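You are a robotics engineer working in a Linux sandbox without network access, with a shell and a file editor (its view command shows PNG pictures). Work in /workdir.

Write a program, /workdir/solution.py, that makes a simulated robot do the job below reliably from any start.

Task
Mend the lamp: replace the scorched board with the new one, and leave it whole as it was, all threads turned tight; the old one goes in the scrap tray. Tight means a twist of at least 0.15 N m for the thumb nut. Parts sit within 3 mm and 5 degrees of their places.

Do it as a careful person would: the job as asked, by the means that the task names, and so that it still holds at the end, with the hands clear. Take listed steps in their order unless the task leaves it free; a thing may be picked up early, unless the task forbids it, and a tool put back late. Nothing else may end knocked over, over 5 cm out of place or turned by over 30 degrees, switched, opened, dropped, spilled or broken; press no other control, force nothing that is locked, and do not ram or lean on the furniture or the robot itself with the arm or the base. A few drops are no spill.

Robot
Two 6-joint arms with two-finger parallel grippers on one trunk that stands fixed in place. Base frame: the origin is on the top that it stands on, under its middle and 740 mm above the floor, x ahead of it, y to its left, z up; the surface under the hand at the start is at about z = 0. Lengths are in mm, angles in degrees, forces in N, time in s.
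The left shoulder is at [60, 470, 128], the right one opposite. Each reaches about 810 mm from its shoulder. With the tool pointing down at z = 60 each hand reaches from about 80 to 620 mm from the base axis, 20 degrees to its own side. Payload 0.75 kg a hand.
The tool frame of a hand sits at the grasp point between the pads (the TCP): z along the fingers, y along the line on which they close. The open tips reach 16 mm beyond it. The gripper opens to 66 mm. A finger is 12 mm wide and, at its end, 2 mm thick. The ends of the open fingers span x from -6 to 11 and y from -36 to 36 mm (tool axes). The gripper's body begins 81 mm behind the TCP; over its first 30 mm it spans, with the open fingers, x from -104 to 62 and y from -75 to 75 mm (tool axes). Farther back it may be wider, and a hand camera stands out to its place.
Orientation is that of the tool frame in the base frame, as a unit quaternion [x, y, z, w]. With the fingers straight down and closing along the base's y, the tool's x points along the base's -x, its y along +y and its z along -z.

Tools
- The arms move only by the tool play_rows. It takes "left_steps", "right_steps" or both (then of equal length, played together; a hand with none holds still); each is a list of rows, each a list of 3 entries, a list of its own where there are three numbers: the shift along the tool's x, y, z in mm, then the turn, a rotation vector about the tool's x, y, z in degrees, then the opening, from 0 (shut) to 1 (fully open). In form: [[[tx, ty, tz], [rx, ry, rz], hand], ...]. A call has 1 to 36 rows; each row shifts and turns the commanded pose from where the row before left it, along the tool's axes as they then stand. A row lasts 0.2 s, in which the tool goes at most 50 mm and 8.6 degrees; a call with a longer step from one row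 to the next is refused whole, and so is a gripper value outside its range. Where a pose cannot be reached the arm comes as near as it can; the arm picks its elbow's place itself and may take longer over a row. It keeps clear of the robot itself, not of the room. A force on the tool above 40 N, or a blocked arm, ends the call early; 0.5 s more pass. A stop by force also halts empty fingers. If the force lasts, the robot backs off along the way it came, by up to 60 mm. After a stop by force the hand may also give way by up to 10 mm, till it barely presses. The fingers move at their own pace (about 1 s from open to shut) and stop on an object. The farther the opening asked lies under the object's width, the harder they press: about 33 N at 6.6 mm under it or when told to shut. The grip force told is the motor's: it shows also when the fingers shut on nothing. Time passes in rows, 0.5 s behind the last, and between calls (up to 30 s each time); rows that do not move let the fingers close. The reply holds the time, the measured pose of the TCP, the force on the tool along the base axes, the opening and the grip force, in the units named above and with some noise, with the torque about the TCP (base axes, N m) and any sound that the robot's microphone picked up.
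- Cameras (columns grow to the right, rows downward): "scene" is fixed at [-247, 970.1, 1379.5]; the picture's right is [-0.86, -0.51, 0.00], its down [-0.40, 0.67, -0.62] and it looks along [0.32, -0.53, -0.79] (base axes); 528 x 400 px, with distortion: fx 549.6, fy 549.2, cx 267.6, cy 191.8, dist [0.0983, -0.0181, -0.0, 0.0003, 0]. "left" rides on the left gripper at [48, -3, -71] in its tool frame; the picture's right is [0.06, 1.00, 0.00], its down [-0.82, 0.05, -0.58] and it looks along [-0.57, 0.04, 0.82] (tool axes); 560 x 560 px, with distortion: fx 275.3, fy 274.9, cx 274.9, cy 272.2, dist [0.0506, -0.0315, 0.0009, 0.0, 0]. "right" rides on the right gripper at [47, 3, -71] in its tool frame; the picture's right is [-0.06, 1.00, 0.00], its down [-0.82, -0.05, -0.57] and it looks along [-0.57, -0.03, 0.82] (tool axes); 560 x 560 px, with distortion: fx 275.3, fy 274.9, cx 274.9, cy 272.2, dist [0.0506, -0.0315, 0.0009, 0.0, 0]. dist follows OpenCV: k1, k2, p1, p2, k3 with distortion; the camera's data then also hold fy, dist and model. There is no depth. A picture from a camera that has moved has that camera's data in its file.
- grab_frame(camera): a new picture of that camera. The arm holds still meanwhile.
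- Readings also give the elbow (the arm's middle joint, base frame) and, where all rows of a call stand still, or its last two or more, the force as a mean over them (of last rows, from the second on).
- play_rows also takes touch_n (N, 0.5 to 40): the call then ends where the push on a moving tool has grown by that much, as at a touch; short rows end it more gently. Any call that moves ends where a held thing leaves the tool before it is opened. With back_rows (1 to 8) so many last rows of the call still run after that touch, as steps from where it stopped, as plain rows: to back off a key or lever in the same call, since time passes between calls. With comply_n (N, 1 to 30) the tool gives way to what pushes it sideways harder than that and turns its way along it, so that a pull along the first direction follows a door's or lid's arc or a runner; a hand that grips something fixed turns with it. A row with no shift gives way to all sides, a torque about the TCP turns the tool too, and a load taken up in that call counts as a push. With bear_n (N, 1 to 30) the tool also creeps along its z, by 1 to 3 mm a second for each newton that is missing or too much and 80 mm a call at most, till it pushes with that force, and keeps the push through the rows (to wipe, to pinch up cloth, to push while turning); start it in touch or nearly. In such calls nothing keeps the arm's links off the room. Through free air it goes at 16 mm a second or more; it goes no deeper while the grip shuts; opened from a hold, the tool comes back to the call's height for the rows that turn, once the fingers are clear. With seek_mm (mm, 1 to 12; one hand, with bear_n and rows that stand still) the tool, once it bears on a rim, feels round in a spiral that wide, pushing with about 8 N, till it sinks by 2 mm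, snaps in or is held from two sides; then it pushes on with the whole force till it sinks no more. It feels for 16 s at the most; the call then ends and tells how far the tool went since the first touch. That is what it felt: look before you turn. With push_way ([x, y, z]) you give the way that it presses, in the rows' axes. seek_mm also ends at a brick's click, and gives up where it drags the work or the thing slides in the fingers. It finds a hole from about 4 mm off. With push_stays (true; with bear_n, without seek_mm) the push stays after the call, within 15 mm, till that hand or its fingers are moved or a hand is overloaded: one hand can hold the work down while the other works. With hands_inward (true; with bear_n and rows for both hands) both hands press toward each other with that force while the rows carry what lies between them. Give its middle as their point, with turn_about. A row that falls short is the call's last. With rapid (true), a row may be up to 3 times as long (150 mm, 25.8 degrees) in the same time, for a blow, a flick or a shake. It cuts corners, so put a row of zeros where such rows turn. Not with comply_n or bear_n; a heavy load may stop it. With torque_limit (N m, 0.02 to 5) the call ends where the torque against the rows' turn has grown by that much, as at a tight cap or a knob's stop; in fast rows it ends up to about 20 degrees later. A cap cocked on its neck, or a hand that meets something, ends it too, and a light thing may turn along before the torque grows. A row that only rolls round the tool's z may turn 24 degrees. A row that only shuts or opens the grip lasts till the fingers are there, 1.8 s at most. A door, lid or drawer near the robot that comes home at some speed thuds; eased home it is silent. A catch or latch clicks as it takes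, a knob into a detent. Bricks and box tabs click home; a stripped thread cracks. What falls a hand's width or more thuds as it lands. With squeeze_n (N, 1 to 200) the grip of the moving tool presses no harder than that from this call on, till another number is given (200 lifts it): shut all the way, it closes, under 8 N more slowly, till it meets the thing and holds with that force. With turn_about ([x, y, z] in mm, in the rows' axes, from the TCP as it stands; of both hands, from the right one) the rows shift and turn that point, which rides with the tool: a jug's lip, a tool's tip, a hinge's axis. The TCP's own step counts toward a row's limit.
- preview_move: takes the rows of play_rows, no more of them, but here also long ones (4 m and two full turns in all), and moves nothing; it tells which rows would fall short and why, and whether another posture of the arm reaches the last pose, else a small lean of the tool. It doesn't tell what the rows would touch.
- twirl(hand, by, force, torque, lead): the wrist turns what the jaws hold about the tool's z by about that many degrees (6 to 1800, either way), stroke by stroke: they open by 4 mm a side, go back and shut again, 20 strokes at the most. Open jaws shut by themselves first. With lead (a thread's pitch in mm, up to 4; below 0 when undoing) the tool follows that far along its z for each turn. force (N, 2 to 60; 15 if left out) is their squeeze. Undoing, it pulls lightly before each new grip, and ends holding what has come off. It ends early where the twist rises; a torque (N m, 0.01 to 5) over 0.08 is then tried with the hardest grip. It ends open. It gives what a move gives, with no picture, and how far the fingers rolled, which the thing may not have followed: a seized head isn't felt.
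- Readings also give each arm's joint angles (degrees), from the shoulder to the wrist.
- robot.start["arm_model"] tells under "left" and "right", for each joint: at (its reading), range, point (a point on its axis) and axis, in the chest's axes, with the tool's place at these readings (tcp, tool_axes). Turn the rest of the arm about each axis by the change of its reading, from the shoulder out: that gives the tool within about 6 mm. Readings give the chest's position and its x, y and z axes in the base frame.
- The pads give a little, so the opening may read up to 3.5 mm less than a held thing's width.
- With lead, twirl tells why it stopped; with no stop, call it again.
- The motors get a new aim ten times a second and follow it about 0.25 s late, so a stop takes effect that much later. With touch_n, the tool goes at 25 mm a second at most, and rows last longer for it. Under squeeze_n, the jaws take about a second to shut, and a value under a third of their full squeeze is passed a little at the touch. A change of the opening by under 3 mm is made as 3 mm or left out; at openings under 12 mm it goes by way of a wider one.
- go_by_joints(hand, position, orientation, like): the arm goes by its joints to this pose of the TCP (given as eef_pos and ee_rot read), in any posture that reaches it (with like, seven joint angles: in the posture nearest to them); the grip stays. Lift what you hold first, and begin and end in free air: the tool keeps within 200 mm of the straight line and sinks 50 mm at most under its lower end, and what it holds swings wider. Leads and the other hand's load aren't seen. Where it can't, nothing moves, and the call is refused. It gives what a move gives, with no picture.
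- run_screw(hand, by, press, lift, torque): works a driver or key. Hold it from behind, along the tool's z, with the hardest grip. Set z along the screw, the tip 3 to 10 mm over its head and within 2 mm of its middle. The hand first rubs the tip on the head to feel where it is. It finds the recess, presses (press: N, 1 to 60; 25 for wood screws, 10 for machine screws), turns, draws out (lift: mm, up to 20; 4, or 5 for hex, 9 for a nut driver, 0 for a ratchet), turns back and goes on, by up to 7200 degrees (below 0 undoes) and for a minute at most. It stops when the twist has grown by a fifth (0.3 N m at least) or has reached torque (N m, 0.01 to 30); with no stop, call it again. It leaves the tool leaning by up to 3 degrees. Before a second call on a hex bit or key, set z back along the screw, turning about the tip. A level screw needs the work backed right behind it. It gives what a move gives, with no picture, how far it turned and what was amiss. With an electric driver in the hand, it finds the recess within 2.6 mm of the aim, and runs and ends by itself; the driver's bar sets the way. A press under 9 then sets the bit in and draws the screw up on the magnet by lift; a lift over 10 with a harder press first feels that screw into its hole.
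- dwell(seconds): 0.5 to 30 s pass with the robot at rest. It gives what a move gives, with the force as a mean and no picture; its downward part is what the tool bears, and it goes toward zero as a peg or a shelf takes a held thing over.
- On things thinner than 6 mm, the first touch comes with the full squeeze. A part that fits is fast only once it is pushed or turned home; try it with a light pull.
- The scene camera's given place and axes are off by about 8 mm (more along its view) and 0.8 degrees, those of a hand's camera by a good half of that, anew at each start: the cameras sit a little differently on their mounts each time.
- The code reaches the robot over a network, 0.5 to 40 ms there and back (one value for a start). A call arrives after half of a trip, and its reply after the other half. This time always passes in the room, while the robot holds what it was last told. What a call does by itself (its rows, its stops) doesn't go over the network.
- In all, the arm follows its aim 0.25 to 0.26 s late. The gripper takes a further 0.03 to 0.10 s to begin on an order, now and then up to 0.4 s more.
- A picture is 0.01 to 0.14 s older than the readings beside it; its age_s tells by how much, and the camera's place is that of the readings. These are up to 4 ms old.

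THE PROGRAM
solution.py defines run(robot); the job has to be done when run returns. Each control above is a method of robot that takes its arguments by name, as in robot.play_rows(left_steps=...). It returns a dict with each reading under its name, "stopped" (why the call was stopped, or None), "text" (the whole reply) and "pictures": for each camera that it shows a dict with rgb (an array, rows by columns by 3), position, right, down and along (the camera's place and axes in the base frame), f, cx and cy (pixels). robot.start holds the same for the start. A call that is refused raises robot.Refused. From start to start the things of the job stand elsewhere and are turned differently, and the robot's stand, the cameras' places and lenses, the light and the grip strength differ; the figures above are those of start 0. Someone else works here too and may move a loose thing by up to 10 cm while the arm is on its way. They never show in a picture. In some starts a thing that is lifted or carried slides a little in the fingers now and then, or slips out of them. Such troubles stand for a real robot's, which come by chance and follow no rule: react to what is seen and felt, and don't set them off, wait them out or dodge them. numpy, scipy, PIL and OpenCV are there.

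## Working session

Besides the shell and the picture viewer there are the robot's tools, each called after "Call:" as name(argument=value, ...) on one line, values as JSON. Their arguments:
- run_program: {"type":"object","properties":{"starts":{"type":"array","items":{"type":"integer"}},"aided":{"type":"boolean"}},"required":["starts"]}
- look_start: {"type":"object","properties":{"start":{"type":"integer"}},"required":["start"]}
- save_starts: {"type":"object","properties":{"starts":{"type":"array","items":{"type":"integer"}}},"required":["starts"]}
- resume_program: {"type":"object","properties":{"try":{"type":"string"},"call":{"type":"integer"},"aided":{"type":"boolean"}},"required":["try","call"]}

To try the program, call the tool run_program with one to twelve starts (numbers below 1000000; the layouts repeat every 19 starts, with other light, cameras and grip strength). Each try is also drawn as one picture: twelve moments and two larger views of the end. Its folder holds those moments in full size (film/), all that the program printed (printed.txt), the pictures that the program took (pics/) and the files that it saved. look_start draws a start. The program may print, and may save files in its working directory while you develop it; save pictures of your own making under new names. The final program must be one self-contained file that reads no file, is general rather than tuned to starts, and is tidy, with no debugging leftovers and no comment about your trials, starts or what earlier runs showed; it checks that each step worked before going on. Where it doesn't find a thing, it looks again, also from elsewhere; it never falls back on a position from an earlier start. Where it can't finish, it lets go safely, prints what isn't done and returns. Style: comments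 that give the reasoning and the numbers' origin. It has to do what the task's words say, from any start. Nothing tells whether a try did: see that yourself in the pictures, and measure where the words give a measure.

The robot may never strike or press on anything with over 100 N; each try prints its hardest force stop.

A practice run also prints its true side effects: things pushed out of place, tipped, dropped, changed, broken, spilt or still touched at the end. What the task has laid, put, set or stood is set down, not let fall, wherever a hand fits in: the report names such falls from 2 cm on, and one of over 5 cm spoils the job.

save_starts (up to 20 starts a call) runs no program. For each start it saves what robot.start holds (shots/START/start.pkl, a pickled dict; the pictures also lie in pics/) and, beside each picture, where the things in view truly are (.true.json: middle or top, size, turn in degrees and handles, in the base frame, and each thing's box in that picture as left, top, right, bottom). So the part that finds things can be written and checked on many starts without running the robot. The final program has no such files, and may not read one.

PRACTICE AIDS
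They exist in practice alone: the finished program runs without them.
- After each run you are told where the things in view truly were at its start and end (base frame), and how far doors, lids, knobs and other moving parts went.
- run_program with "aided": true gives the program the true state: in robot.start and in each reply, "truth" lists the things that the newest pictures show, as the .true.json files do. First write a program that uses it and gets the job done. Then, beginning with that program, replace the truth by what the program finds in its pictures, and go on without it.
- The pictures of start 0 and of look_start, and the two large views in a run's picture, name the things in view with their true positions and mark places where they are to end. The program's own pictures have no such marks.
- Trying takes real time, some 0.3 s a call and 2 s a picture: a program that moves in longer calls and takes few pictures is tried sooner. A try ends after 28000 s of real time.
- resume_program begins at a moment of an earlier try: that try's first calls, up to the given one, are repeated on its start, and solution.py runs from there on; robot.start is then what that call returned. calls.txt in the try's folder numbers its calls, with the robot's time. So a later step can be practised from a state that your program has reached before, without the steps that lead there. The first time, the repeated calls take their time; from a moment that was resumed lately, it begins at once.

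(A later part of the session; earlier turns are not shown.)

```bash
cd /workdir && cat src/c_parts.py src/e_table.py
```

```text
# ---------------------------------------------------------------- the parts
# Each part's frame lies in the middle of its underside, x along its length. The sizes (mm) were
# measured in hand camera pictures. A box is its centre and its half sizes.

STUD_X, STUD_TOP, PIN_X, PIN_TOP, CASE_TOP = 103.0, 65.0, 56.0, 42.0, 32.0
CASE_BOX = ((0, 0, 16), (125, 40, 16))
# Studs and pins, made wide enough that none gets between a finger's edges, or between a finger and a part.
POSTS = [((side * x, 0, top / 2), (7, 7, top / 2))
         for x, top in ((STUD_X, STUD_TOP), (PIN_X, PIN_TOP)) for side in (-1, 1)]
BOARD_BOX = ((0, 0, 6), (70, 15, 6))
BOARD_MIDDLE, BOARD_ENDS = [((0, 0, 6), (50, 15, 6))], [((x, 0, 6), (10, 15, 6)) for x in (-60, 60)]
REFLECTOR_BARS = ([((0, y, 9), (115, 3.5, 9)) for y in (-22.5, 22.5)]
                  + [((x, 0, 9), (20.5, 26, 9)) for x in (-94.5, 94.5)])
FLANGE_BOX = ((0, 0, 2.5), (115, 26, 2.5))
DOME_BOX = ((0, 0, 9), (68, 25, 6))
NUT_BOX = ((0, 0, 8), (11, 11, 8))
TRAY_BOX = ((0, 0, 14), (100, 60, 14))
TRAY_WALLS = [((x, 0, 14), (2, 60, 14)) for x in (-98, 98)] + [((0, y, 14), (100, 2, 14)) for y in (-58, 58)]
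TRAY_FLOOR = 4.0


def oblong(half_x, half_y, z, sense, pitch=3.0):
    """The four edges of a level oblong."""
    return np.vstack([line((side * half_x, -half_y, z), (side * half_x, half_y, z), (side, 0, 0), sense, pitch / 2)
                      for side in (-1, 1)]
                     + [line((-half_x, side * half_y, z), (half_x, side * half_y, z), (0, side, 0), sense, pitch)
                        for side in (-1, 1)])


def placed(edges, pose):
    rotation = pose[:3, :3].T
    return np.hstack([apply(pose, edges[:, :3]), edges[:, 3:6] @ rotation, edges[:, 6:9] @ rotation, edges[:, 9:]])


def unhidden(edges, eye, covers, margin=1.5, beyond=False):
    return edges[~covered(eye, edges[:, :3], covers, margin, beyond)]


def wires(box, eye, solids):
    """Those of a box's twelve edges that the solids, a list of boxes, leave in sight."""
    centre, half = np.array(box, float)
    corners = [np.array(sides) for sides in itertools.product((-1, 1), repeat=3)]
    rows = [line(centre + a * half, centre + b * half, (a + b) / 2, ANY, 5.0 if a[0] != b[0] else 2.5)
            for a, b in itertools.combinations(corners, 2) if a @ b == 1]
    return unhidden(np.vstack(rows), eye, [(np.eye(4), solids)], -0.2)


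def top_shows(eye):
    return eye[2] > 0.4 * np.linalg.norm(eye)


def nut_edges(eye):
    return np.vstack([ring((0, 0, 16), 10.9, ANY, 32), ring((0, 0, 16), 3.27, ANY, 12)])


def board_edges(eye):
    """The coloured middle, the pale ends, their holes and the eight outer LEDs, which no board has burnt."""
    ends, led = oblong(70, 14.8, 12, ANY), oblong(2.5, 2.5, 13.3, (0.6, 0.4, 0), 4.0)
    return np.vstack([oblong(50, 14.8, 12, ANY), ends[abs(ends[:, 0]) > 52]]
                     + [ring((x, 0, 12), 3.25, DARK, 10) for x in (-PIN_X, PIN_X)]
                     + [placed(led, shift(x, y)) for x in (-42, -28, 28, 42) for y in (-7, 7)])


def board_askew(eye):
    return np.vstack([wires(BOARD_BOX, eye, [BOARD_BOX])] + [board_edges(eye)] * int(top_shows(eye)))


def reflector_askew(eye):
    return np.vstack([wires(((0, 0, 9), half), eye, REFLECTOR_BARS) for half in ((115, 26, 9), (74, 19, 9))])


def reflector_edges(eye):
    """The white top face; its sides and the window's walls are always darker."""
    return np.vstack([oblong(115, 26, 18, BRIGHT, 5.0), oblong(74, 19, 18, DARK, 5.0)])


def lens_edges(eye):
    """Flange and dome against their surroundings, and the upright strokes of ON AIR, which tell its ends apart."""
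    flange = unhidden(outline(FLANGE_BOX, eye, RED), eye, [(np.eye(4), [DOME_BOX])], 0.0, True)
    dome = outline(DOME_BOX, eye, RED, 2.0)
    dome = unhidden(dome[dome[:, 2] > 8], eye, [(np.eye(4), [FLANGE_BOX])], 0.3, True)
    strokes = [line((x, -10, 15), (x, 10, 15), (side, 0, 0), PALE, 2.0)
               for x, side in ((-29.0, -1), (-9.9, 1), (25.7, -1), (30.4, 1), (34.7, -1))]
    return np.vstack([flange, dome] + ([ring((-43.75, 0, 15), 11.5, PALE)] + strokes) * int(top_shows(eye)))


def case_edges(eye):
    """Its outline, the pale plate inside and, from close by, the flat end of a stud."""
    edges = outline(CASE_BOX, eye, DARK, 3.0, 5.0)
    tips = [(side * STUD_X, 0, STUD_TOP) for side in (-1, 1)]
    studs = [ring(tip, 2.15, ANY, 24) for tip in tips if np.linalg.norm(eye - tip) < 140]
    return np.vstack([edges[edges[:, 2] > 10], oblong(80, 20, CASE_TOP, BRIGHT, 5.0)] + studs)


def tray_edges(eye):
    """The rim where it stands against the table, without its round corners."""
    rim = oblong(100, 60, 28, YELLOW, 6.0)
    return rim[((abs(rim[:, 0]) < 86) | (abs(rim[:, 1]) < 46)) & (((eye - rim[:, :3]) * rim[:, 6:9]).sum(1) < 10)]


class Part:
    """A loose thing: its shape, and what it rests on or is held by (None: the table).

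    It is searched for by a colour and the boxes that have it; period is the turn after which it is the same.
    A part that may fall and lie askew also has edges_askew, which hold for a view from any side."""

    def __init__(self, name, boxes, edges, period, colour=is_other, patch=None, edges_askew=None):
        self.name, self.boxes, self.edges, self.period, self.colour = name, boxes, edges, period, colour
        self.size = np.max([np.abs(centre) + half for centre, half in boxes], 0) * [2, 2, 1]
        self.patch, self.edges_askew = patch or boxes, edges_askew
        self.on, self.local, self.views = None, None, []

    def width(self, grip):
        """The size between the fingers, for a pose of the hand in the part's frame."""
        return self.size[2] if abs(grip[2, 1]) > 0.7 else self.size[1]

    def corners(self):
        return np.array(list(itertools.product((-0.5, 0.5), (-0.5, 0.5), (0, 1)))) * self.size

    @property
    def pose(self):
        return self.local if self.on is None else self.on.pose @ self.local

    def put(self, pose, on=None, views=()):
        """Note where the part is now, and which pictures show it there."""
        self.on, self.local, self.views = on, pose if on is None else inv(on.pose) @ pose, list(views)


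# A fingertip's corners in the tool's frame, and how its two visible long edges run back from
# them, per mm of z: fitted to hand camera pictures at several openings.
TIP_Z, TIP_NEAR, TIP_FAR, TIP_THICK = 16.0, 8.3, -1.55, 2.0
OUTER_RUN, INNER_RUN = np.array([0.199, 0.437, -1]), np.array([-0.366, 0.102, -1])


def finger_lines(width):
    """For the +y finger: near corner, far corner, and points far up its outer and inner edges."""
    near, far = np.array([TIP_NEAR, width / 2 - 0.13, TIP_Z]), np.array([TIP_FAR, width / 2 - 0.13, TIP_Z])
    back = near + [0, TIP_THICK, 0]
    outer, inner = back + np.outer(np.linspace(0, 45, 16), OUTER_RUN), far + np.outer(np.linspace(0, 75, 26), INNER_RUN)
    return near, far, outer, inner


def finger_edges(width):
    near, far, outer, inner = finger_lines(width)
    one = np.vstack([line(near - [1, 0, 0], far + [1, 0, 0], (0, -1, 0.3), DARK, 0.8),
                     line(outer[1], outer[10], (1, 0, 0), DARK, 1.5),
                     line(inner[1], inner[15], (0, -1, 0), DARK, 2.0)])
    return np.vstack([one, one * np.r_[[1, -1, 1] * 3, 1, 1, 1]])


def hand_points(width):
    """Points on both fingers' edges and on the front of the gripper's body, in the tool's frame."""
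    near, _, outer, inner = finger_lines(width)
    body = [(x, y, -81) for x in np.linspace(-104, 62, 9) for y in (25, 50, 75)]
    one = np.vstack([near, outer, inner, np.c_[inner[:16, 0], outer[:, 1:]], body])
    return np.vstack([one, one * [1, -1, 1]])


def finger_mask(picture, mount, width):
    """The part of a hand camera's picture that the fingers may hide, with 4 pixels to spare."""
    mask = np.zeros(picture.rgb.shape[:2], np.uint8)
    near, _, outer, inner = finger_lines(width)
    for side in (-1, 1):
        tip, out, inside = (picture.pixel(apply(inv(mount), p * [1, side, 1])) for p in (near, outer, inner))
        wing = picture.centre[0] + side * picture.size[0]
        corners = [[wing, out[-1, 1]], [wing, 2 * picture.size[1]], [inside[-1, 0], 2 * picture.size[1]]]
        cv2.fillPoly(mask, [np.round(np.vstack([tip, out, corners, inside[::-1]])).astype(np.int32)], 1)
    return cv2.dilate(mask, np.ones((9, 9), np.uint8))


# ---------------------------------------------------------------- the table

class Table:
    """A map of the table before the left arm: where it is bare, and where something tall may stand."""

    STEP, MIDDLE, HALF = 5.0, shift(350, 200), (450, 650)

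    def __init__(self, pictures, parts):
        self.bare = False
        for picture in pictures:
            rgb, known, self.points = from_above(picture, self.MIDDLE, self.HALF, self.STEP)
            sight = self.points - picture.pose[:3, 3]
            steep = np.linalg.norm(sight[..., :2], axis=-1) < 1.7 * abs(sight[..., 2])
            self.bare = self.bare | (known & steep & is_table(*np.moveaxis(rgb, -1, 0)))
        # Table lies under the parts too, and in the strips that they hide.
        for part in parts:
            self.bare |= self.under(part.pose, part.size, 30)
        # What is not bare (or has not been seen) counts as tall where it is over 160 mm wide, which the tray with
        # its shadow is not; 125 mm from there takes in the corners. So do the robot's trunk and the feet of its arms.
        core = self.distance(~self.bare) > 80
        tall = ~self.bare & (self.distance(~core) < 125)
        for y, radius in ((0, 70), (470, 80), (-470, 80)):
            tall |= np.linalg.norm(self.points[..., :2] - (60 * (y != 0), y), axis=-1) < radius
        self.bare &= ~tall
        self.headroom = self.distance(~tall)

    def under(self, pose, size, margin=0.0):
        return (abs(apply(inv(pose), self.points)[..., :2]) < np.array(size[:2]) / 2 + margin).all(-1)

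    def distance(self, free):
        return cv2.distanceTransform(np.pad(free, 1).astype(np.uint8), cv2.DIST_L2, 5)[1:-1, 1:-1] * self.STEP

    def room(self, parts):
        """How far each point lies from anything but bare table, with these parts on it; below 0, how far within."""
        free = self.bare.copy()
        for part in parts:
            free &= ~self.under(part.pose, part.size, 2)
        return self.distance(free) - self.distance(~free)

    def at(self, field, points):
        cell = np.round((points[..., :2] - self.points[0, 0, :2]) / self.STEP).astype(int)
        return field[np.clip(cell[..., 1], 0, field.shape[0] - 1), np.clip(cell[..., 0], 0, field.shape[1] - 1)]

    def place_for(self, part, others, arms, near, reach=FAR - 40):
        """A bare place for the part that these arms reach: roomy, close to near, and little turned."""
        room, points = self.room(others), self.points[::2, ::2].reshape(-1, 3)
        for arm in arms:
            out = np.linalg.norm(points[:, :2] - arm.shoulder[:2], axis=1)
            points = points[(out > NEAR + 30) & (out < reach)]
        # The hand is 130 mm in radius, but only from 100 mm up, and a stand-up card leans away from its foot.
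        way = part.pose[:3, 3] + np.linspace(0, 1, 20)[:, None, None] * (points - part.pose[:3, 3])
        headroom = self.at(self.headroom, way)
        lack = np.maximum(85 - headroom[-1], np.minimum(100, headroom[[0, -1]].min(0) - 10) - headroom.min(0)).clip(0)
        points, lack = points[lack < 30], lack[lack < 30]
        best = (-np.inf, None)
        for angle in range(-90, 90, 15) if len(points) else ():
            turned = flat(0, 0, yaw_of(part.pose) + angle)
            spine = np.outer(np.linspace(-0.5, 0.5, 13) * (part.size[0] - part.size[1] / 2), turned[:3, 0])
            margin = self.at(room, points[:, None] + spine).min(1) - part.size[1] / 2
            detour = np.linalg.norm(points[:, :2] - near[:2, 3], axis=1)
            merit = np.minimum(margin, 42) - 0.08 * detour - 0.05 * abs(angle)
            merit -= 5 * lack  # only where nothing else is left
            merit[margin < 24] = -np.inf  # the open fingers stand 20 mm out at the height of the lamp
            if merit.max() > best[0]:
                best = (merit.max(), shift(*points[np.argmax(merit)]) @ turned)
        if best[1] is None:
            raise Mishap("no bare place for the " + part.name)
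        return best[1]

    def slides(self, part, others, suits, angles):
        """Places that suit, nearest first, to which the part can slide: 10 mm clear of all, or as clear as it is."""
        start, room = part.pose, self.room(others)
        rim = oblong(*part.size[:2] / 2, 0, ANY, 15.0)[:, :3]
        least = np.minimum(10, self.at(room, apply(start, rim)).min() - 4)
        moves = itertools.product(range(-200, 201, 10), range(-200, 201, 10), angles)
        for x, y, angle in sorted(moves, key=lambda move: np.hypot(*move[:2]) + 1.5 * abs(move[2])):
            if suits(shift(x, y) @ start @ spin("z", angle)):
                way = [shift(share * x, share * y) @ start @ spin("z", share * angle)
                       for share in np.linspace(0.1, 1, 10)]
                if all(self.at(room, apply(pose, rim)).min() > least for pose in way):
                    yield way[-1]
```

```bash
cd /workdir && cat src/d_arm.py
```

```text
# ---------------------------------------------------------------- the arms

OPEN = 66.0
WRIST = 200.0  # from the wrist's bend to the TCP
TRAVEL_Z = 112.0  # of the TCP: a carried part then passes some 20 mm over the nuts on the lamp
# With the fingers down at TRAVEL_Z the arm is stretched at 577 mm from its shoulder. It sets the tool
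# finely up to 550 mm, and from 200 mm on a long part in the hand swings clear of the arm's own foot.
# Nearer than 180 mm it will not hold the open fingers upright.
NEAREST, NEAR, FAR, FARTHEST = 180.0, 200.0, 550.0, 565.0
# By preview_move, an upright hand stops up to 120 mm from the trunk's axis, one that leans away 67 mm from it.
TRUNK, OFF_TRUNK = np.zeros(3), 122.0
REAL_JOINTS = [0, 1, 3, 4, 5, 6]  # the third of the seven angles is always 0
JOINT_SETS = [np.array(chosen) for chosen in itertools.product((False, True), repeat=6)][1:]


class Arm:
    """One arm. Poses given to it are true poses; it keeps track of how they differ from its readings."""

    def __init__(self, robot, side):
        self.robot, self.side = robot, side
        model = robot.start["arm_model"][side]
        chest = np.array([0, 0, robot.start["chest position"][2]])
        self.zero = np.array(model["at"])[REAL_JOINTS]
        self.pivots = np.array(model["point"])[REAL_JOINTS] + chest
        self.axes = unit(np.array(model["axis"])[REAL_JOINTS])
        self.range = np.array(model["range"])[REAL_JOINTS]
        self.tool = frame(Rotation.from_matrix(np.array(model["tool_axes"]).T).as_matrix(), model["tcp"] + chest)
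        self.shoulder = self.pivots[1]
        self.offsets = np.zeros(6)  # true joint angles less those read
        self.trim = np.zeros(6)  # what the commands have lately lacked
        self.read(robot.start)
        self.command = self.joints.copy()  # what the motors were last told
        self.aim = self.joints.copy()  # where that was meant to bring the joints
        self.opening = 1.0
        self.mount = inv(self.forward(self.joints)) @ Picture(robot.start["pictures"][side]).pose
        self.mount_firmness, self.balance = None, np.ones(3)
        self.calibrated = False
        self.barred = []  # poses that the hand was sent to and did not get to

    def forward(self, joints, with_slopes=False):
        pose, pivots, axes = np.eye(4), [], []
        for pivot, axis, angle in zip(self.pivots, self.axes, np.radians(joints - self.zero)):
            pivots.append(apply(pose, pivot))
            axes.append(pose[:3, :3] @ axis)
            rotation = turn(axis * angle)
            pose = pose @ frame(rotation, pivot - rotation @ pivot)
        pose = pose @ self.tool
        if not with_slopes:
            return pose
        return pose, np.vstack([np.cross(axes, pose[:3, 3] - pivots).T, np.transpose(axes)]) * np.pi / 180

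    def inverse(self, pose, joints):
        """Joint angles for a pose, starting from joints; a degree counts like 3.5 mm, as at the wrist."""
        weights = np.array([1, 1, 1, 200, 200, 200.0])
        for _ in range(60):
            now, slopes = self.forward(joints, True)
            slopes = slopes * weights[:, None]
            step = np.linalg.solve(slopes.T @ slopes + 0.003 * np.eye(6), slopes.T @ (weights * gap(pose, now)))
            joints = joints + step * min(1.0, 15 / max(abs(step).max(), 1e-9))
            if abs(step).max() < 3e-3:
                break
        return joints

    def read(self, reply):
        """Take in a reply. Joints, place and turn are each rounded; weighed by that, together they tell more."""
        self.reply = reply
        told = frame(Rotation.from_quat(reply[self.side + "_ee_rot"]).as_matrix(), reply[self.side + "_eef_pos"])
        joints = np.array(reply[self.side + "_joint angles"], float)[REAL_JOINTS]
        pose, slopes = self.forward(joints, True)
        weights = 1 / np.r_[[0.1] * 3, [np.radians(0.05)] * 3]
        slopes = slopes * weights[:, None]
        self.joints = joints + np.linalg.solve(slopes.T @ slopes + np.eye(6) / 0.035 ** 2,
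                                               slopes.T @ (weights * gap(told, pose)))
        self.width = reply[self.side + "_grip_width"]

    @property
    def pose(self):
        return self.forward(self.joints + self.offsets)

    @property
    def aimed(self):
        return self.forward(self.aim + self.offsets)

    def out(self, pose):
        """How far pose lies from the shoulder, seen from above."""
        return float(np.hypot(*(pose[:2, 3] - self.shoulder[:2])))

    def post(self, out, bearing, z, pitch=0.0):
        """A pose at a bearing from straight ahead toward the robot's middle, the camera looking outward."""
        inward = -np.sign(self.shoulder[1])
        return flat(*self.shoulder[:2], inward * bearing) @ shift(out, 0, z) @ DOWN @ spin("y", -pitch)

    def solve(self, pose):
        """The readings at which the tool is truly at pose, with the elbow up and the wrist unflipped."""
        out = pose[:2, 3] - self.shoulder[:2]
        waist = np.degrees(np.arctan2(out[1], out[0])) * self.axes[0, 2]
        seed = np.array([waist, 5.0, 90.0, 0.0, 85.0, 0.0])
        seed[5] = np.degrees(rotvec(self.forward(seed)[:3, :3].T @ pose[:3, :3]) @ (self.tool[:3, :3].T @ self.axes[5]))
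        joints = self.inverse(pose, seed) - self.offsets
        joints[5] = wrap(joints[5])
        return joints

    def roll_for(self, pose):
        """How far the wrist has to roll, either way, for this pose of the tool."""
        return abs(self.solve(raised(pose, 70))[5])

    def order(self, joints, ways=0.0):
        """The command that holds the joints at these angles or, with ways of +-1, just moves them there.

        Shoulder and elbow sag, and each joint only follows once the command leads it by its friction.
        Both were measured by stepping the joints up and down at reaches of 280 to 530 mm."""
        out = self.out(self.forward(joints))
        sag = np.array([0, (out - 95) / 335, 0.45, 0, 0, 0])
        friction = np.array([0.13, out / 590, 0.43, 0.1, 0.2, 0.14])
        return joints - sag + self.trim + ways * friction

    def anchor(self):
        """Rows build on the commanded pose, which no reading tells; naming a pose outright makes it known."""
        self.trim, self.aim = np.zeros(6), self.joints.copy()
        command = self.order(self.joints)
        pose = self.forward(command)
        try:
            self.read(self.robot.go_by_joints(hand=self.side, position=pose[:3, 3].tolist(),
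                                              orientation=Rotation.from_matrix(pose[:3, :3]).as_quat().tolist(),
                                              like=np.insert(command, 2, 0).tolist()))
            self.command = command
        except self.robot.Refused:
            pass  # the command as reckoned so far has to do

    def play(self, commands, **options):
        """Send commands for the joints, one to a row. False if a limit among the options ended the call."""
        rows, waiting = [], list(commands)
        while waiting:
            step = untwist(inv(self.forward(self.command)) @ self.forward(waiting[0]))
            slide, swing = step[:3], np.degrees(step[3:])
            only_rolls = np.array_equal(waiting[0][:5], self.command[:5])
            if np.linalg.norm(slide) > 48 or np.linalg.norm(swing) > (23.5 if only_rolls else 8.4):
                waiting.insert(0, (self.command + waiting[0]) / 2)
                continue
            rows.append([slide.tolist(), swing.tolist(), float(self.opening)])
            self.command = waiting.pop(0)
        for first in range(0, len(rows), 36):
            try:
                self.read(self.robot.play_rows(**{self.side + "_steps": rows[first:first + 36]}, **options))
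            except self.robot.Refused as refusal:
                raise Mishap(refusal)
            if self.reply["stopped"]:
                self.command, self.aim = self.joints.copy(), self.joints.copy()
                if not options:
                    raise Mishap(self.reply["stopped"])
                return False
        return True

    def follow(self, path, rest=0, **options):
        """Lead the joints along a list of angles, then rest for some rows."""
        ways = np.clip(np.diff([self.aim] + list(path), axis=0) / 0.02, -1, 1)
        commands = [self.order(joints, way) for joints, way in zip(path, ways)]
        self.aim = path[-1].copy()
        return self.play(commands + commands[-1:] * rest, **options)

    def move(self, pose, stride=30.0, rest=0, **options):
        """Go to pose in a straight line, easing in and out, at up to stride mm (a quarter of that in degrees) a row."""
        start, end = self.aim, self.solve(pose)
        ends = [self.forward(joints) for joints in (start, end)]
        way = gap(*ends)
        length = max(np.linalg.norm(way[:3]), 4.0 * abs(end - start).max(), 4.0 * np.degrees(np.linalg.norm(way[3:])))
        count = int(np.ceil(length / stride)) + 1
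        speed = np.minimum(1.0, np.minimum(np.arange(count) + 1.0, count - np.arange(count)) / 2)
        nearest = min(NEAR, self.out(ends[0]), self.out(ends[1]))
        path = []
        for share in np.cumsum(speed) / speed.sum():
            joints = start + share * (end - start)
            place = ends[0][:3, 3] + share * (ends[1][:3, 3] - ends[0][:3, 3])
            out = place[:2] - self.shoulder[:2]
            place[:2] += unit(out) * max(0.0, nearest - np.linalg.norm(out))  # round the arm's own foot
            path.append(self.inverse(frame(self.forward(joints)[:3, :3], place), joints))
        return self.follow(path, rest, **options)

    def drag(self, pose):
        """Go to pose against a heavy thing's friction. That bends the arm back by some 40 mm, so it is led on."""
        self.move(pose, 8, 2)
        goal = self.aim
        for _ in range(2):
            print("drag", gap(pose, self.pose) * D, self.reply[self.side + "_ft_force"])  #DBG
            self.follow(np.linspace(self.aim, self.aim + goal - self.joints, 6)[1:], 2)
        print("drag", gap(pose, self.pose) * D, self.reply[self.side + "_ft_force"])  #DBG
        self.aim = self.joints.copy()
        self.follow([self.aim], 1)

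    def roll(self, to, rest=0, step=23.0, **options):
        """Turn the last joint alone to a reading."""
        path = np.tile(self.aim, (max(1, int(np.ceil(abs(to - self.aim[5]) / step))), 1))
        path[:, 5] = np.linspace(self.aim[5], to, len(path) + 1)[1:]
        commands = np.tile(self.order(self.aim), (len(path), 1))
        commands[:, 5] = path[:, 5]
        self.aim = path[-1]
        return self.play(list(commands) + [commands[-1]] * rest, **options)

    def rise(self):
        if self.aimed[2, 3] < TRAVEL_Z - 3:
            self.move(raised(self.aimed, TRAVEL_Z), 12)

    def travel(self, pose):
        """Go straight up, across above everything on the table, and straight down to pose."""
        self.rise()
        self.move(raised(pose, TRAVEL_Z), rest=1)
        self.anchor()
        if pose[2, 3] < TRAVEL_Z:
            self.move(pose, 12, 1)

    def withdraw(self):
        self.rise()
        self.move(self.post(220, 0, 220), rest=1)

    def grip(self, width, rest=1, **options):
        self.opening = float(np.clip(width / OPEN, 0, 1))
        return self.follow([self.aim], rest, **options)

    def settle(self, pose, within=0.5, height=1.5, lever=100.0, tries=10):
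        """Bring the tool to pose by the readings: within so many mm across and in height.

        A turn about the vertical counts by how it moves a point at lever. A joint that is moved lands
        with a scatter of 0.08 degrees, so each try moves only those joints that promise the least miss."""
        weights = np.array([1, 1, within / height, 60, 60, lever])
        for attempt in range(tries + 1):
            now, slopes = self.forward(self.joints + self.offsets, True)
            miss, slopes = weights * gap(pose, now), slopes * weights[:, None]
            if np.linalg.norm(miss) < within or attempt == tries:
                break
            plans = []
            for chosen in JOINT_SETS:
                step = np.zeros(6)
                step[chosen] = np.linalg.lstsq(slopes[:, chosen], miss, rcond=None)[0]
                plans.append((np.sum((miss - slopes @ step) ** 2) + np.sum((0.08 * slopes[:, chosen]) ** 2), step))
            step = min(plans, key=lambda plan: plan[0])[1]
            shares = np.linspace(0, 1, 2 + int(np.linalg.norm(miss / weights) / 3))[1:]
            self.aim = self.joints + step
            commands = [self.order(self.joints + share * step, np.sign(step)) for share in shares]
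            self.play(commands + commands[-1:])
            self.trim += 0.5 * np.clip(self.aim - self.joints, -0.4, 0.4)
        self.aim = self.joints.copy()

    def look(self):
        picture = Picture(self.robot.grab_frame(camera=self.side)["pictures"][self.side])
        picture.joints, picture.width, picture.hand = self.joints.copy(), self.width, self.pose
        picture.pose, picture.balance = picture.hand @ self.mount, self.balance
        picture.hidden = finger_mask(picture, self.mount, self.width)
        return picture

    def find_mount(self):
        """Find where the camera sits on the hand, from the dark fingers at two openings against the table.

        The table in that view also gives the camera's colour cast."""
        for bearing in (25, 0, 50):
            self.move(self.post(240, bearing, 250, -25))
            pictures = []
            for width in (24.0, OPEN):
                self.grip(width, 2)
                pictures.append(self.look())
                pictures[-1].hidden[:] = 0
            sights = [(p, self.mount, lambda eye, w=p.width: finger_edges(w)) for p in pictures]
            fits = [fit_pose(sights, np.eye(4), (15, 15, 15, 0.5, 0.5, 0.5), (24, 16, 10, 6, 3, 2, 2),
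                             shift(*(self.mount[:3, 2] * depth))) for depth in (-12, 0, 12)]
            best = max(fits, key=lambda fit: fit.count)
            if best.share > GOOD:
                self.mount, self.mount_firmness = inv(best.pose) @ self.mount, best.firmness
                self.balance = balance_of(pictures[1])
                return
        raise Mishap("the %s camera does not show the fingers" % self.side)

    def calibrate(self, views):
        """Find the joints' offsets and refine the camera's mount, from pictures of one thing that lies level.

        views: (picture, the thing's fit in it). Returns the thing's pose, or None if the views disagree."""
        fingers = np.linalg.cholesky(self.mount_firmness + np.diag((np.r_[0.1, 0.1, 0.1, 2, 2, 2] / TO_RADIANS) ** 2)).T
        seen = [(picture.joints, inv(picture.pose) @ fit.pose, np.linalg.cholesky(fit.firmness + 1e-6 * np.eye(6)).T)
                for picture, fit in views]
        guess = levelled(views[-1][1].pose, 0)

        def misses(x):
            # The offsets expected, in degrees: the readings are off mostly in the three light wrist joints.
            rows = [x[:6] / [1.0, 0.5, 0.7, 3, 2, 3], fingers @ (x[6:12] * TO_RADIANS)]
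            for joints, in_camera, firm in seen:
                camera = self.forward(joints + x[:6]) @ twist(x[6:12] * TO_RADIANS) @ self.mount
                rows.append(0.7 * firm @ untwist(inv(camera @ in_camera) @ guess @ flat(*x[12:])))
            return np.concatenate(rows)

        result = least_squares(misses, np.r_[self.offsets, np.zeros(9)], loss="soft_l1", f_scale=2.0)
        print("cal", self.side, len(views), result.x.round(2), round(result.cost, 1))  #DBG
        if result.cost > 15 * len(views):
            return None
        self.offsets, self.mount = result.x[:6], twist(result.x[6:12] * TO_RADIANS) @ self.mount
        self.calibrated = True
        return guess @ flat(*result.x[12:])
```

```bash
cd /workdir && sed -n 1,400p src/f_job.py
```

```text
# ---------------------------------------------------------------- the job

GRIP_Z = 18.0  # of the TCP over a part's underside: the fingertips then end 2 mm above what it lies on
NUT_HOME, NUT_LOOSE = 55.0, 61.0  # a nut's underside when tight, and on the stud's unthreaded end
CLEAR_OF_NUT = 38.0  # an opening with 8 mm to spare on either side, for the lamp creeps by up to 4 mm
STROKE = 155.0  # the wrist rolls 175 degrees either way; on the left arm a rising angle undoes a nut
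THREAD = 2020.0  # degrees: a nut rises by 1 mm a turn, and by 5.6 mm in all

# Grips, the plain one first: mm off the part's middle, mm less deep, degrees askew, and which side is up.
MAKESHIFTS = sorted(itertools.product((0, -15, 15, -35, 35), (0, 3, 6, 9), (0, -7, 7, -14, 14), (0, -90, 90, 180)),
                    key=lambda grip: np.abs(grip) @ [1 / 15, 1 / 3, 1 / 7, 1 / 90])

# How far a part may lie off its expected pose: mm along and degrees about its own axes.
LEVEL, ON_THREAD, ASKEW = (4, 4, 1.5, 0.15, 0.15, 3), (4, 4, 3, 0.1, 0.1, 0.1), (10, 10, 10, 4, 4, 4)
FALLEN, ON_A_FACE = (10, 10, 15, 15, 8, 5), (10, 10, 10, 0.15, 4, 4)
IN_FINGERS = (4, 1, 3, 1, 5, 1)  # the pads leave it free to slide and to turn between them
TIPPED = (5, 1, 4, 1, 20, 1)  # as when it was pushed against a stud
WIDE = (16, 10, 6, 3, 2, 2)

# Hand poses (see Arm.post) from which the camera covers the arm's part of the table, over all that stands there.
SURVEY = ((370, 45, 340, 20), (370, 70, 340, 20), (200, 85, 320, 0), (200, 45, 320, 0),
          (230, 15, 320, 0), (200, -15, 320, 0), (370, 5, 340, 20))


class Job:
    def __init__(self, robot):
        self.left, self.right = Arm(robot, "left"), Arm(robot, "right")
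        self.case = Part("lamp case", [CASE_BOX], case_edges, 360)
        self.old = Part("scorched board", [BOARD_BOX], board_edges, 180, is_white, BOARD_ENDS, board_askew)
        self.new = Part("new board", [BOARD_BOX], board_edges, 180, is_green, BOARD_MIDDLE, board_askew)
        self.reflector = Part("reflector", REFLECTOR_BARS, reflector_edges, 180, is_white, None, reflector_askew)
        self.lens = Part("lens", [FLANGE_BOX, DOME_BOX], lens_edges, 360, is_red, None, lens_edges)
        self.nuts = [Part(name, [NUT_BOX], nut_edges, 15) for name in ("first nut", "second nut")]
        self.tray = Part("scrap tray", TRAY_WALLS, tray_edges, 180, is_yellow, [TRAY_BOX])
        self.parts = [self.case, self.old, self.new, self.reflector, self.lens, self.tray] + self.nuts
        self.seats = {self.old: shift(z=CASE_TOP), self.reflector: shift(z=CASE_TOP), self.lens: shift(z=50),
                      self.nuts[0]: shift(-STUD_X, 0, NUT_HOME), self.nuts[1]: shift(STUD_X, 0, NUT_HOME)}
        for part, seat in self.seats.items():
            part.on, part.local = self.case, seat
        self.seats[self.new] = self.seats[self.old]
        self.wound = dict.fromkeys(self.nuts, THREAD)  # degrees by which each nut is turned on
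        self.between = Part("room for passing a board from hand to hand", [((0, 0, 0), (130, 110, 0))], None, 180)
        self.between.put(shift(250))
        self.table = None
        self.slides = []  # by which arm, with which hold and from where the lamp was slid

    # ------------------------------------------------------------ seeing

    def known(self):
        return [part for part in self.parts
                if part.local is not None and (part.on is not self.case or self.case.local is not None)]

    def lying(self, but=None):
        return [part for part in self.known() if part.on is None and part is not but]

    def load(self, arm):
        return next((part for part in self.parts if part.on is arm), None)

    def fit(self, picture, part, guess, sigma, reaches=(10, 6, 3, 2, 2), alone=False, start=None):
        """Fit a part with (unless alone) all that sits on it, leaving out the edges that other parts hide."""
        poses = {other: inv(guess) @ other.pose for other in self.known()}
        poses.update({other: other.local for other in self.parts if other.on is part})
        poses[part] = np.eye(4)

        def edges(eye):
            rows = []
            for one, at in poses.items():
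                if one is part or (one.on is part and not alone):
                    covers = [(inv(at) @ pose, other.boxes) for other, pose in poses.items()
                              if other is not one and (guess @ pose)[2, 3] > (guess @ at)[2, 3] - 1]
                    own_eye = apply(inv(at), eye)
                    own = (sigma in (ASKEW, FALLEN, ON_A_FACE) and one is part and one.edges_askew) or one.edges
                    rows.append(placed(unhidden(own(own_eye), own_eye, covers), at))
            return np.vstack(rows)

        return fit_pose([(one, one.pose, edges) for one in np.atleast_1d(picture)], guess, sigma, reaches, start)

    def hunt(self, picture, part, guess, sigma, reaches=(10, 6, 3, 2, 2), jolts=()):
        """Edges may catch on their neighbours: a doubtful fit starts again a little off, till none is better."""
        best = self.fit(picture, part, guess, sigma, reaches)
        loose = np.diag(sigma * TO_RADIANS)[np.array(sigma) >= 3]
        jolts = list(jolts) + [twist(side * row) for row in loose for side in (-1.3, 1.3)]
        for _ in range(4):
            if best.share > SURE:
                break
            better = max(self.fit(picture, part, guess, sigma, reaches, start=best.pose @ jolt) for jolt in jolts)
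            if better.share * better.count < 1.05 * best.share * best.count + 1:
                break
            best = better
        return best

    def fit_fallen(self, pictures, part, guess):
        """The pose of a part that lies anyhow.

        Pictures tell its roll poorly, so if it fits about as well flat on one of its faces, that is how it lies."""
        free = self.fit(pictures, part, guess, ASKEW, (6, 3, 2, 2))
        roll = np.degrees(np.arctan2(*free.pose[2, 1:3]))
        face, middle = 90 * round(roll / 90), shift(z=part.size[2] / 2)
        resting = self.fit(pictures, part, free.pose @ middle @ spin("x", face - roll) @ inv(middle), ON_A_FACE, WIDE)
        if resting.share < free.share - 0.05:
            return free.pose
        return raised(resting.pose @ middle, part.size[1 if face % 180 else 2] / 2) @ inv(middle)  # not into the table

    def see(self, picture, part):
        """Bring a resting part's pose up to date. False if the picture does not show it near there."""
        if tilt_of(part.pose) > 0.5:  # one view does not fix a pose that may be anyhow, so the earlier ones join in
            views = part.views + [picture]
            part.put(self.fit_fallen(views, part, part.pose), views=views)
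            return self.fit(picture, part, part.pose, ASKEW, (6, 2)).share > 0.4
        fit = self.hunt(picture, part, part.pose, ON_THREAD if part in self.nuts and part.on is self.case else LEVEL)
        # In poor light fewer edges show; they will do if they lie just where they were expected.
        if fit.share < (0.4 if distance(fit.pose, part.pose) < 2 else GOOD):
            return False
        if part is self.case:  # what sits on it has 0.75 mm of play, so its own edges have the last word
            fit = self.fit(picture, part, fit.pose, (0.7, 0.7, 0.1, 0.1, 0.1, 0.4), (4, 3, 2, 2), alone=True)
        part.put(levelled(fit.pose, fit.pose[2, 3]), part.on)
        return True

    def spot(self, picture, part, around, span, sigma=LEVEL):
        """Search a picture for a part within span of around and at its height: first by colour, then by its edges."""
        mark = self.lens if part is self.case and self.lens.on is part else part
        top = around[2, 3] + mark.size[2] - 2 + (mark.local[2, 3] if mark is not part else 0)
        others = [(other.pose, other.boxes) for other in self.known()
                  if other.on in (self.left, self.right) or (other is not part and other.edges is part.edges)]
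        guess, score = find_patch([picture], mark.colour, mark.patch, shift(*around[:2, 3], top), span,
                                  range(0, min(180, part.period), 5), others)
        if score < 0.25:
            return Fit(around)
        guess = flat(*guess[:2, 3], yaw_of(around) + wrap(yaw_of(guess) - yaw_of(around), 180), around[2, 3])
        # The colour leaves a part's place uncertain lengthwise when an end is hidden.
        best = self.hunt(picture, part, guess, sigma, WIDE, [shift(along * mark.size[0]) for along in (-0.1, 0.1)])
        if mark is self.lens:  # only the lens tells the lamp's ends apart
            best = max(best, self.fit(picture, part, best.pose @ spin("z", 180), sigma, (6, 3, 2, 2)))
        return best

    def view(self, arm, place, height, angle, lean=0.0):
        """A picture of place from height, turned by angle from the arm's outward direction."""
        lean += np.interp(arm.out(place), (130, 260, 380, 630), (-25, 0, 0, 28))  # keeps the wrist within its reach
        ahead = 0.27 * height - 30  # 15 degrees ahead of the camera is clear of the fingers
        aside = 120 if self.load(arm) else 0
        arm.rise()
        toward = facing(arm.shoulder, place, 40, lean) @ spin("z", angle)
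        arm.move(toward @ shift(-ahead, aside, height - 40) @ DOWN, rest=1)
        return arm.look()

    def sweep(self, arm):
        """Pictures of the arm's part of the table, one after the other."""
        arm.rise()
        for post in SURVEY:
            arm.move(arm.post(*post), rest=1)
            yield arm.look()

    def spot_anywhere(self, pictures, part, sigma=LEVEL):
        fits = [self.spot(picture, part, shift(*picture.hand[:2, 3]), 400, sigma) for picture in pictures]
        return max([fit for fit in fits if fit.share > GOOD] or fits)

    def spot_fallen(self, pictures, part):
        """Search for a part that may lean on something or lie on it, which takes views from several sides."""
        others = [other for other in self.known() if other is not part]
        covers = [(other.pose, other.boxes + other.patch) for other in others]
        face, side = ([((0, 0, 0), part.size[axes] / 2)] for axes in ([0, 1, 2], [0, 2, 1]))
        side_colour = is_red if part is self.lens else is_white
        centre, fits = shift(z=part.size[2] / 2), []
        looks = ((part.colour, part.patch, []), (side_colour, side, []), (is_other, face, covers))
        for colour, boxes, left_out in looks:
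            patches = [find_patch(pictures, colour, boxes, shift(*part.pose[:2, 3], z), 160, range(0, 180, 5), left_out)
                       for z in range(10, 85, 12)]
            for middle, _ in sorted(patches, key=lambda patch: patch[1])[-2:]:  # heights at which the views agree best
                for pitch, roll in itertools.product((-12, 0, 12), range(-100, 101, 25)):
                    guess = middle @ shift(z=-8) @ spin("y", pitch) @ spin("x", roll) @ inv(centre)
                    fits.append(self.fit(pictures, part, guess, FALLEN, WIDE))
        twins = [other for other in others if other.edges is part.edges]  # the two boards have the same edges
        fits = [fit for fit in fits if all(apart(fit.pose, twin.pose) > 25 for twin in twins)]
        best = (0, Fit(part.pose))
        for fit, angle, flip in itertools.product(sorted(fits, reverse=True)[:8], range(0, part.period, 180), (0, 180)):
            guess = fit.pose @ centre @ spin("z", angle) @ spin("x", flip) @ inv(centre)
            pose = self.fit(pictures, part, guess, FALLEN, WIDE).pose
            each = [self.fit(picture, part, pose, ASKEW, (3, 2)) for picture in pictures]
            share, count = np.mean([one.share for one in each]), sum(one.count for one in each)
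            # Face down a part has fewer edges to bear out; the reflector is the same either way, and counts as face up.
            best = max(best, (share ** 3 * count * (1 + 0.1 * np.sign(pose[2, 2])), Fit(pose, share, count)))
        return best[1]

    def search(self, arm, part):
        """Find a part that is not where it was: from above its last place, from two sides, then everywhere."""
        pictures, fit = [], Fit(None)
        for angle in (0, 70, -70) if part.local is not None else ():
            pictures.append(self.view(arm, part.pose, 270, angle))
            fit = max(fit, self.spot(pictures[-1], part, levelled(part.pose, 0), 160), key=lambda fit: fit.share)
            if fit.share > (SURE if part.edges_askew else GOOD):
                break
        else:
            fallen = self.spot_fallen(pictures, part) if part.edges_askew and pictures else fit
            if fallen.share > max(GOOD, fit.share):
                return part.put(self.fit_fallen(pictures, part, fallen.pose), views=pictures)
        if fit.share < GOOD:
            fit = self.spot_anywhere(list(self.sweep(arm)), part)
        if fit.share < GOOD:
            raise Mishap("the %s is not to be seen" % part.name)
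        part.put(levelled(fit.pose, 0))

    def sight(self, arm, part, hover):
        """Go to hover and look at the part. True if it is still about where it was, else it is searched for."""
        before = part.pose
        arm.travel(hover)
        if self.see(arm.look(), part):
            return apart(before, part.pose) < 8
        if part.on is self.case:
            for other, seat in self.seats.items():
                if other.on is self.case:  # where it has seemed to leave its seat, the lamp had crept
                    other.local[:2, 3] = seat[:2, 3]
            self.search(arm, self.case)
            if apart(before, part.pose) > 3 or part in self.nuts:
                return False
        self.search(arm, part)
        return False

    def find(self, arm, part, hover):
        """Bring the hand to hover(), a pose that depends on the part's, with the part in sight."""
        if not any(self.sight(arm, part, hover()) for _ in range(4)):
            raise Mishap("the %s is not where it should be" % part.name)

    def sight_past(self, arm, part, pose, ahead, aside, above):
        """A load hides what is under it, so the part that it goes to is sighted from beside the hand's pose there."""
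        hover = min((pose @ DOWN @ shift(ahead, y, above) @ DOWN for y in (-aside, aside)), key=arm.out)
        hover = inv(part.pose) @ hover
        self.find(arm, part, lambda: part.pose @ hover)

    def calibrate(self, arm, part):
        """Look at a part from five sides, and learn from that where the hand truly is. Returns the pictures."""
        pictures, views = [], []
        for along, height, angle, lean in ((0, 230, 0, 0), (-40, 180, 80, 0), (40, 190, -80, 0),
                                           (40, 170, 35, 8), (-40, 160, -35, -5)):
            pictures.append(self.view(arm, part.pose @ shift(along), height, angle, lean))
            fit = self.spot(pictures[-1], part, part.pose, 130, ASKEW)
            if fit.share > GOOD:
                views.append((pictures[-1], fit))
                part.put(levelled(fit.pose, 0))
        # A view that hides the lettering may take the lamp the wrong way round.
        views = [(picture, fit) for picture, fit in views if fit.pose[:3, 0] @ max(v[1] for v in views).pose[:3, 0] > 0]
        pose = arm.calibrate(views) if len(views) >= 4 else None
        if pose is None:
            raise Mishap("the views of the %s do not agree" % part.name)
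        part.put(pose)
        return pictures

    def get_ready(self, arm, part):
        """Find a part with an arm that is not yet calibrated, and calibrate the arm on it."""
        if arm.mount_firmness is None:
            arm.find_mount()
        pictures = list(self.sweep(arm))
        fit = self.spot_anywhere(pictures, part, ASKEW)
        if fit.share < GOOD:
            raise Mishap("the %s is not to be seen" % part.name)
        part.put(levelled(fit.pose, 0))
        pictures += self.calibrate(arm, part)
        for picture in pictures:
            picture.hand = arm.forward(picture.joints + arm.offsets)
            picture.pose = picture.hand @ arm.mount
        return pictures

    def survey(self):
        for arm in (self.right, self.left):
            arm.anchor()
            arm.withdraw()
        pictures = self.get_ready(self.left, self.case)
        for part in (self.new, self.tray):
            fit = self.spot_anywhere(pictures[:len(SURVEY)], part)
            if fit.share > GOOD:
                part.put(levelled(fit.pose, 0))
        if self.new.local is None:
            self.hand_over(self.right)
            self.search(self.right, self.new)
            self.hand_over(self.left)
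        self.table = Table(pictures, [self.case, self.new])

    def hand_over(self, arm):
        """Make way for an arm. The right one first learns its offsets, at a thing that stands on its side."""
        (self.left if arm is self.right else self.right).withdraw()
        if not arm.calibrated:
            things = (self.tray, self.case, self.new)  # what the left camera has not seen lies over there too
            target = min(things, key=lambda part: part.local is not None and arm.out(part.pose) > FARTHEST + 50)
            self.get_ready(arm, target)

    # ------------------------------------------------------------ gripping and setting down

    def shut_on(self, arm, name, width):
        """The pads give by up to 3.5 mm; a part held askew is a little wider."""
        arm.grip(0)
        if not width - 4 < arm.width < width + 3:
            arm.grip(width + 16)
            raise Mishap("the fingers missed the " + name)

    def check_load(self, arm, part):
        """See how the part sits in the fingers now, for it may have slid down by some millimetres.

        It cannot be anywhere else, so a third of its edges will do, as with a white part over a white ground.
        Only a nut, which has few edges, must show half of them if it seems to have moved."""
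        picture = arm.look()
        if arm.width < part.size[1] - 5:
            raise Mishap("the %s has left the fingers" % part.name)
        fit = self.hunt(picture, part, part.pose, IN_FINGERS, (6, 3, 2, 2), [shift(z=-7.5)])
        if fit.share < GOOD:
            tipped = self.hunt(picture, part, part.pose, TIPPED)
            fit = tipped if tipped.share > GOOD else fit
        if part is self.lens:  # it may have come round in a fall; the wrong way round, a third of its edges miss
            fit = max(fit, self.fit(picture, part, fit.pose @ spin("z", 180), IN_FINGERS))
        if fit.share < (0.5 if part in self.nuts and distance(fit.pose, part.pose) > 2 else 0.33):
            raise Mishap("the %s is not to be seen in the fingers" % part.name)
        part.put(fit.pose, arm)
        return picture

    def has_room(self, arm, part, pose, grip, spare):
        """Whether the open hand can come to grip, with the part at pose, and keep spare mm from all else."""
        hand = pose @ grip
        if part.on is self.case:
            return True
        if hand[2, 2] > -0.6 or not NEAREST + 2 * spare < arm.out(hand @ shift(z=-WRIST)) < FARTHEST + 8 - 2 * spare:
            return False
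        if min(apart(hand @ shift(z=back), shift(*TRUNK)) for back in (0, -100)) < OFF_TRUNK + 2 * spare:
            return False
        if any(distance(hand, barred) < 30 for barred in arm.barred):
            return False
        points = apply(hand, hand_points(part.width(grip) + 14))
        ground = min(0, apply(pose, part.corners())[:, 2].min())
        others = [(other.pose, other.boxes) for other in self.known() if other is not part] + [(self.case.pose, POSTS)]
        blocked = covered(apply(hand, (0, 0, -9999)), points, others, spare).any()  # on its way in, along its z
        return points[:, 2].min() > ground + min(spare, 1) and not blocked

    def grips(self, arm, part, pose, spare=1.5, makeshifts=MAKESHIFTS):
        """The best kind of grip that there is room for, as poses of the hand in the part's frame."""
        for along, less, askew, side in makeshifts if part.edges_askew else makeshifts[:1]:
            less += part is self.lens and part.on is self.case  # the reflector under it is just as wide
            wide, high = part.size[:0:-1] if side % 180 else part.size[1:]
            bite = (11 if side % 180 else high - GRIP_Z + TIP_Z) - less
            if bite - wide / 2 * np.sin(np.radians(abs(askew))) > 4:  # on both sides
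                above = shift(along, 0, part.size[2] / 2) @ spin("x", side + askew) @ shift(z=high / 2 - bite + TIP_Z)
                grips = [above @ spin("z", angle) @ DOWN for angle in range(0, 360, min(part.period, 180))]
                grips = [grip for grip in grips if self.has_room(arm, part, pose, grip, spare)]
                if grips:
                    return grips
        return []

    def draw(self, arm, part):
        """Where no grip is to be had, press the shut fingertips on the part's middle and draw it over the table."""
        lean = np.interp(arm.out(part.pose), (NEAREST, NEAR + 20, FAR - 20, FARTHEST), (-18, 0, 0, 25))
        posture = facing(arm.shoulder, part.pose, 0, lean)
        if apart(part.pose, shift(*TRUNK)) < OFF_TRUNK + 5:
            posture = facing(TRUNK, part.pose, 0, -18)

        def over(pose, height):
            return frame(posture[:3, :3], (*pose[:2, 3], part.size[2] + height)) @ shift(z=TIP_Z) @ DOWN

        arm.rise()
        arm.grip(OPEN, 0)
        self.find(arm, part, lambda: over(part.pose, 70))
        if self.grips(arm, part, part.pose):
            return
        square = [kind for kind in MAKESHIFTS if not any(kind[1:3])]
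        wishes = ((15, [kind for kind in square if not kind[0]]), (5, square))  # best, ample room at its middle
        place = next((place for wish in wishes for place in self.table.slides(
            part, self.lying(part), lambda pose: self.grips(arm, part, pose, *wish), (0,))), None)
        if place is None or apply(part.pose, part.corners())[:, 2].max() > part.size[2] + 9:
            raise Mishap("the %s cannot be got at" % part.name)
        arm.grip(0)
        arm.move(over(part.pose, 6), 10, 1)
        arm.settle(over(part.pose, 4), 2.0, 1.5, tries=3)
        arm.follow([arm.aim], 12, bear_n=5)  # the tips grip better than the table does, so a light push will do
        print("borne", gap(over(part.pose, 0), arm.pose) * D, arm.reply[arm.side + "_ft_force"])  #DBG
        arm.move(over(place, 4), 5, 1, bear_n=5)
        print("drawn", gap(over(place, 0), arm.pose) * D, arm.reply[arm.side + "_ft_force"])  #DBG
        part.put(place)
        arm.move(over(place, 70), 10)
        arm.grip(OPEN)
        self.find(arm, part, lambda: over(part.pose, 70))

    def approach(self, arm, part):
        """Bring the open fingers round a part's middle. Returns the hand's pose in the part's frame."""
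        for _ in range(7):
            grips = self.grips(arm, part, part.pose)
            if not grips:
                self.draw(arm, part)
                continue
            places = [part.pose] + [self.case.pose] * (part is self.lens)  # the lens goes on one way round only
            grip = min(grips, key=lambda grip: max(arm.roll_for(place @ grip) for place in places))
            arm.rise()
            arm.grip(part.width(grip) + 14, 0)
            if self.sight(arm, part, part.pose @ grip @ shift(z=-50)) and self.has_room(arm, part, part.pose, grip, 0):
                arm.move(part.pose @ grip, 10, 1)
                if distance(arm.pose, part.pose @ grip) > 15:  # three times what the arm may trail by
                    arm.barred.append(part.pose @ grip)
                    raise Mishap("the hand does not get down to the " + part.name)
                # A fallen part may show too few edges from so close; the fingers will tell if it is there.
                if not self.see(arm.look(), part) and not part.views:
                    raise Mishap("the %s is not between the fingers" % part.name)
                return grip
        raise Mishap("the fingers do not get to the " + part.name)
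```

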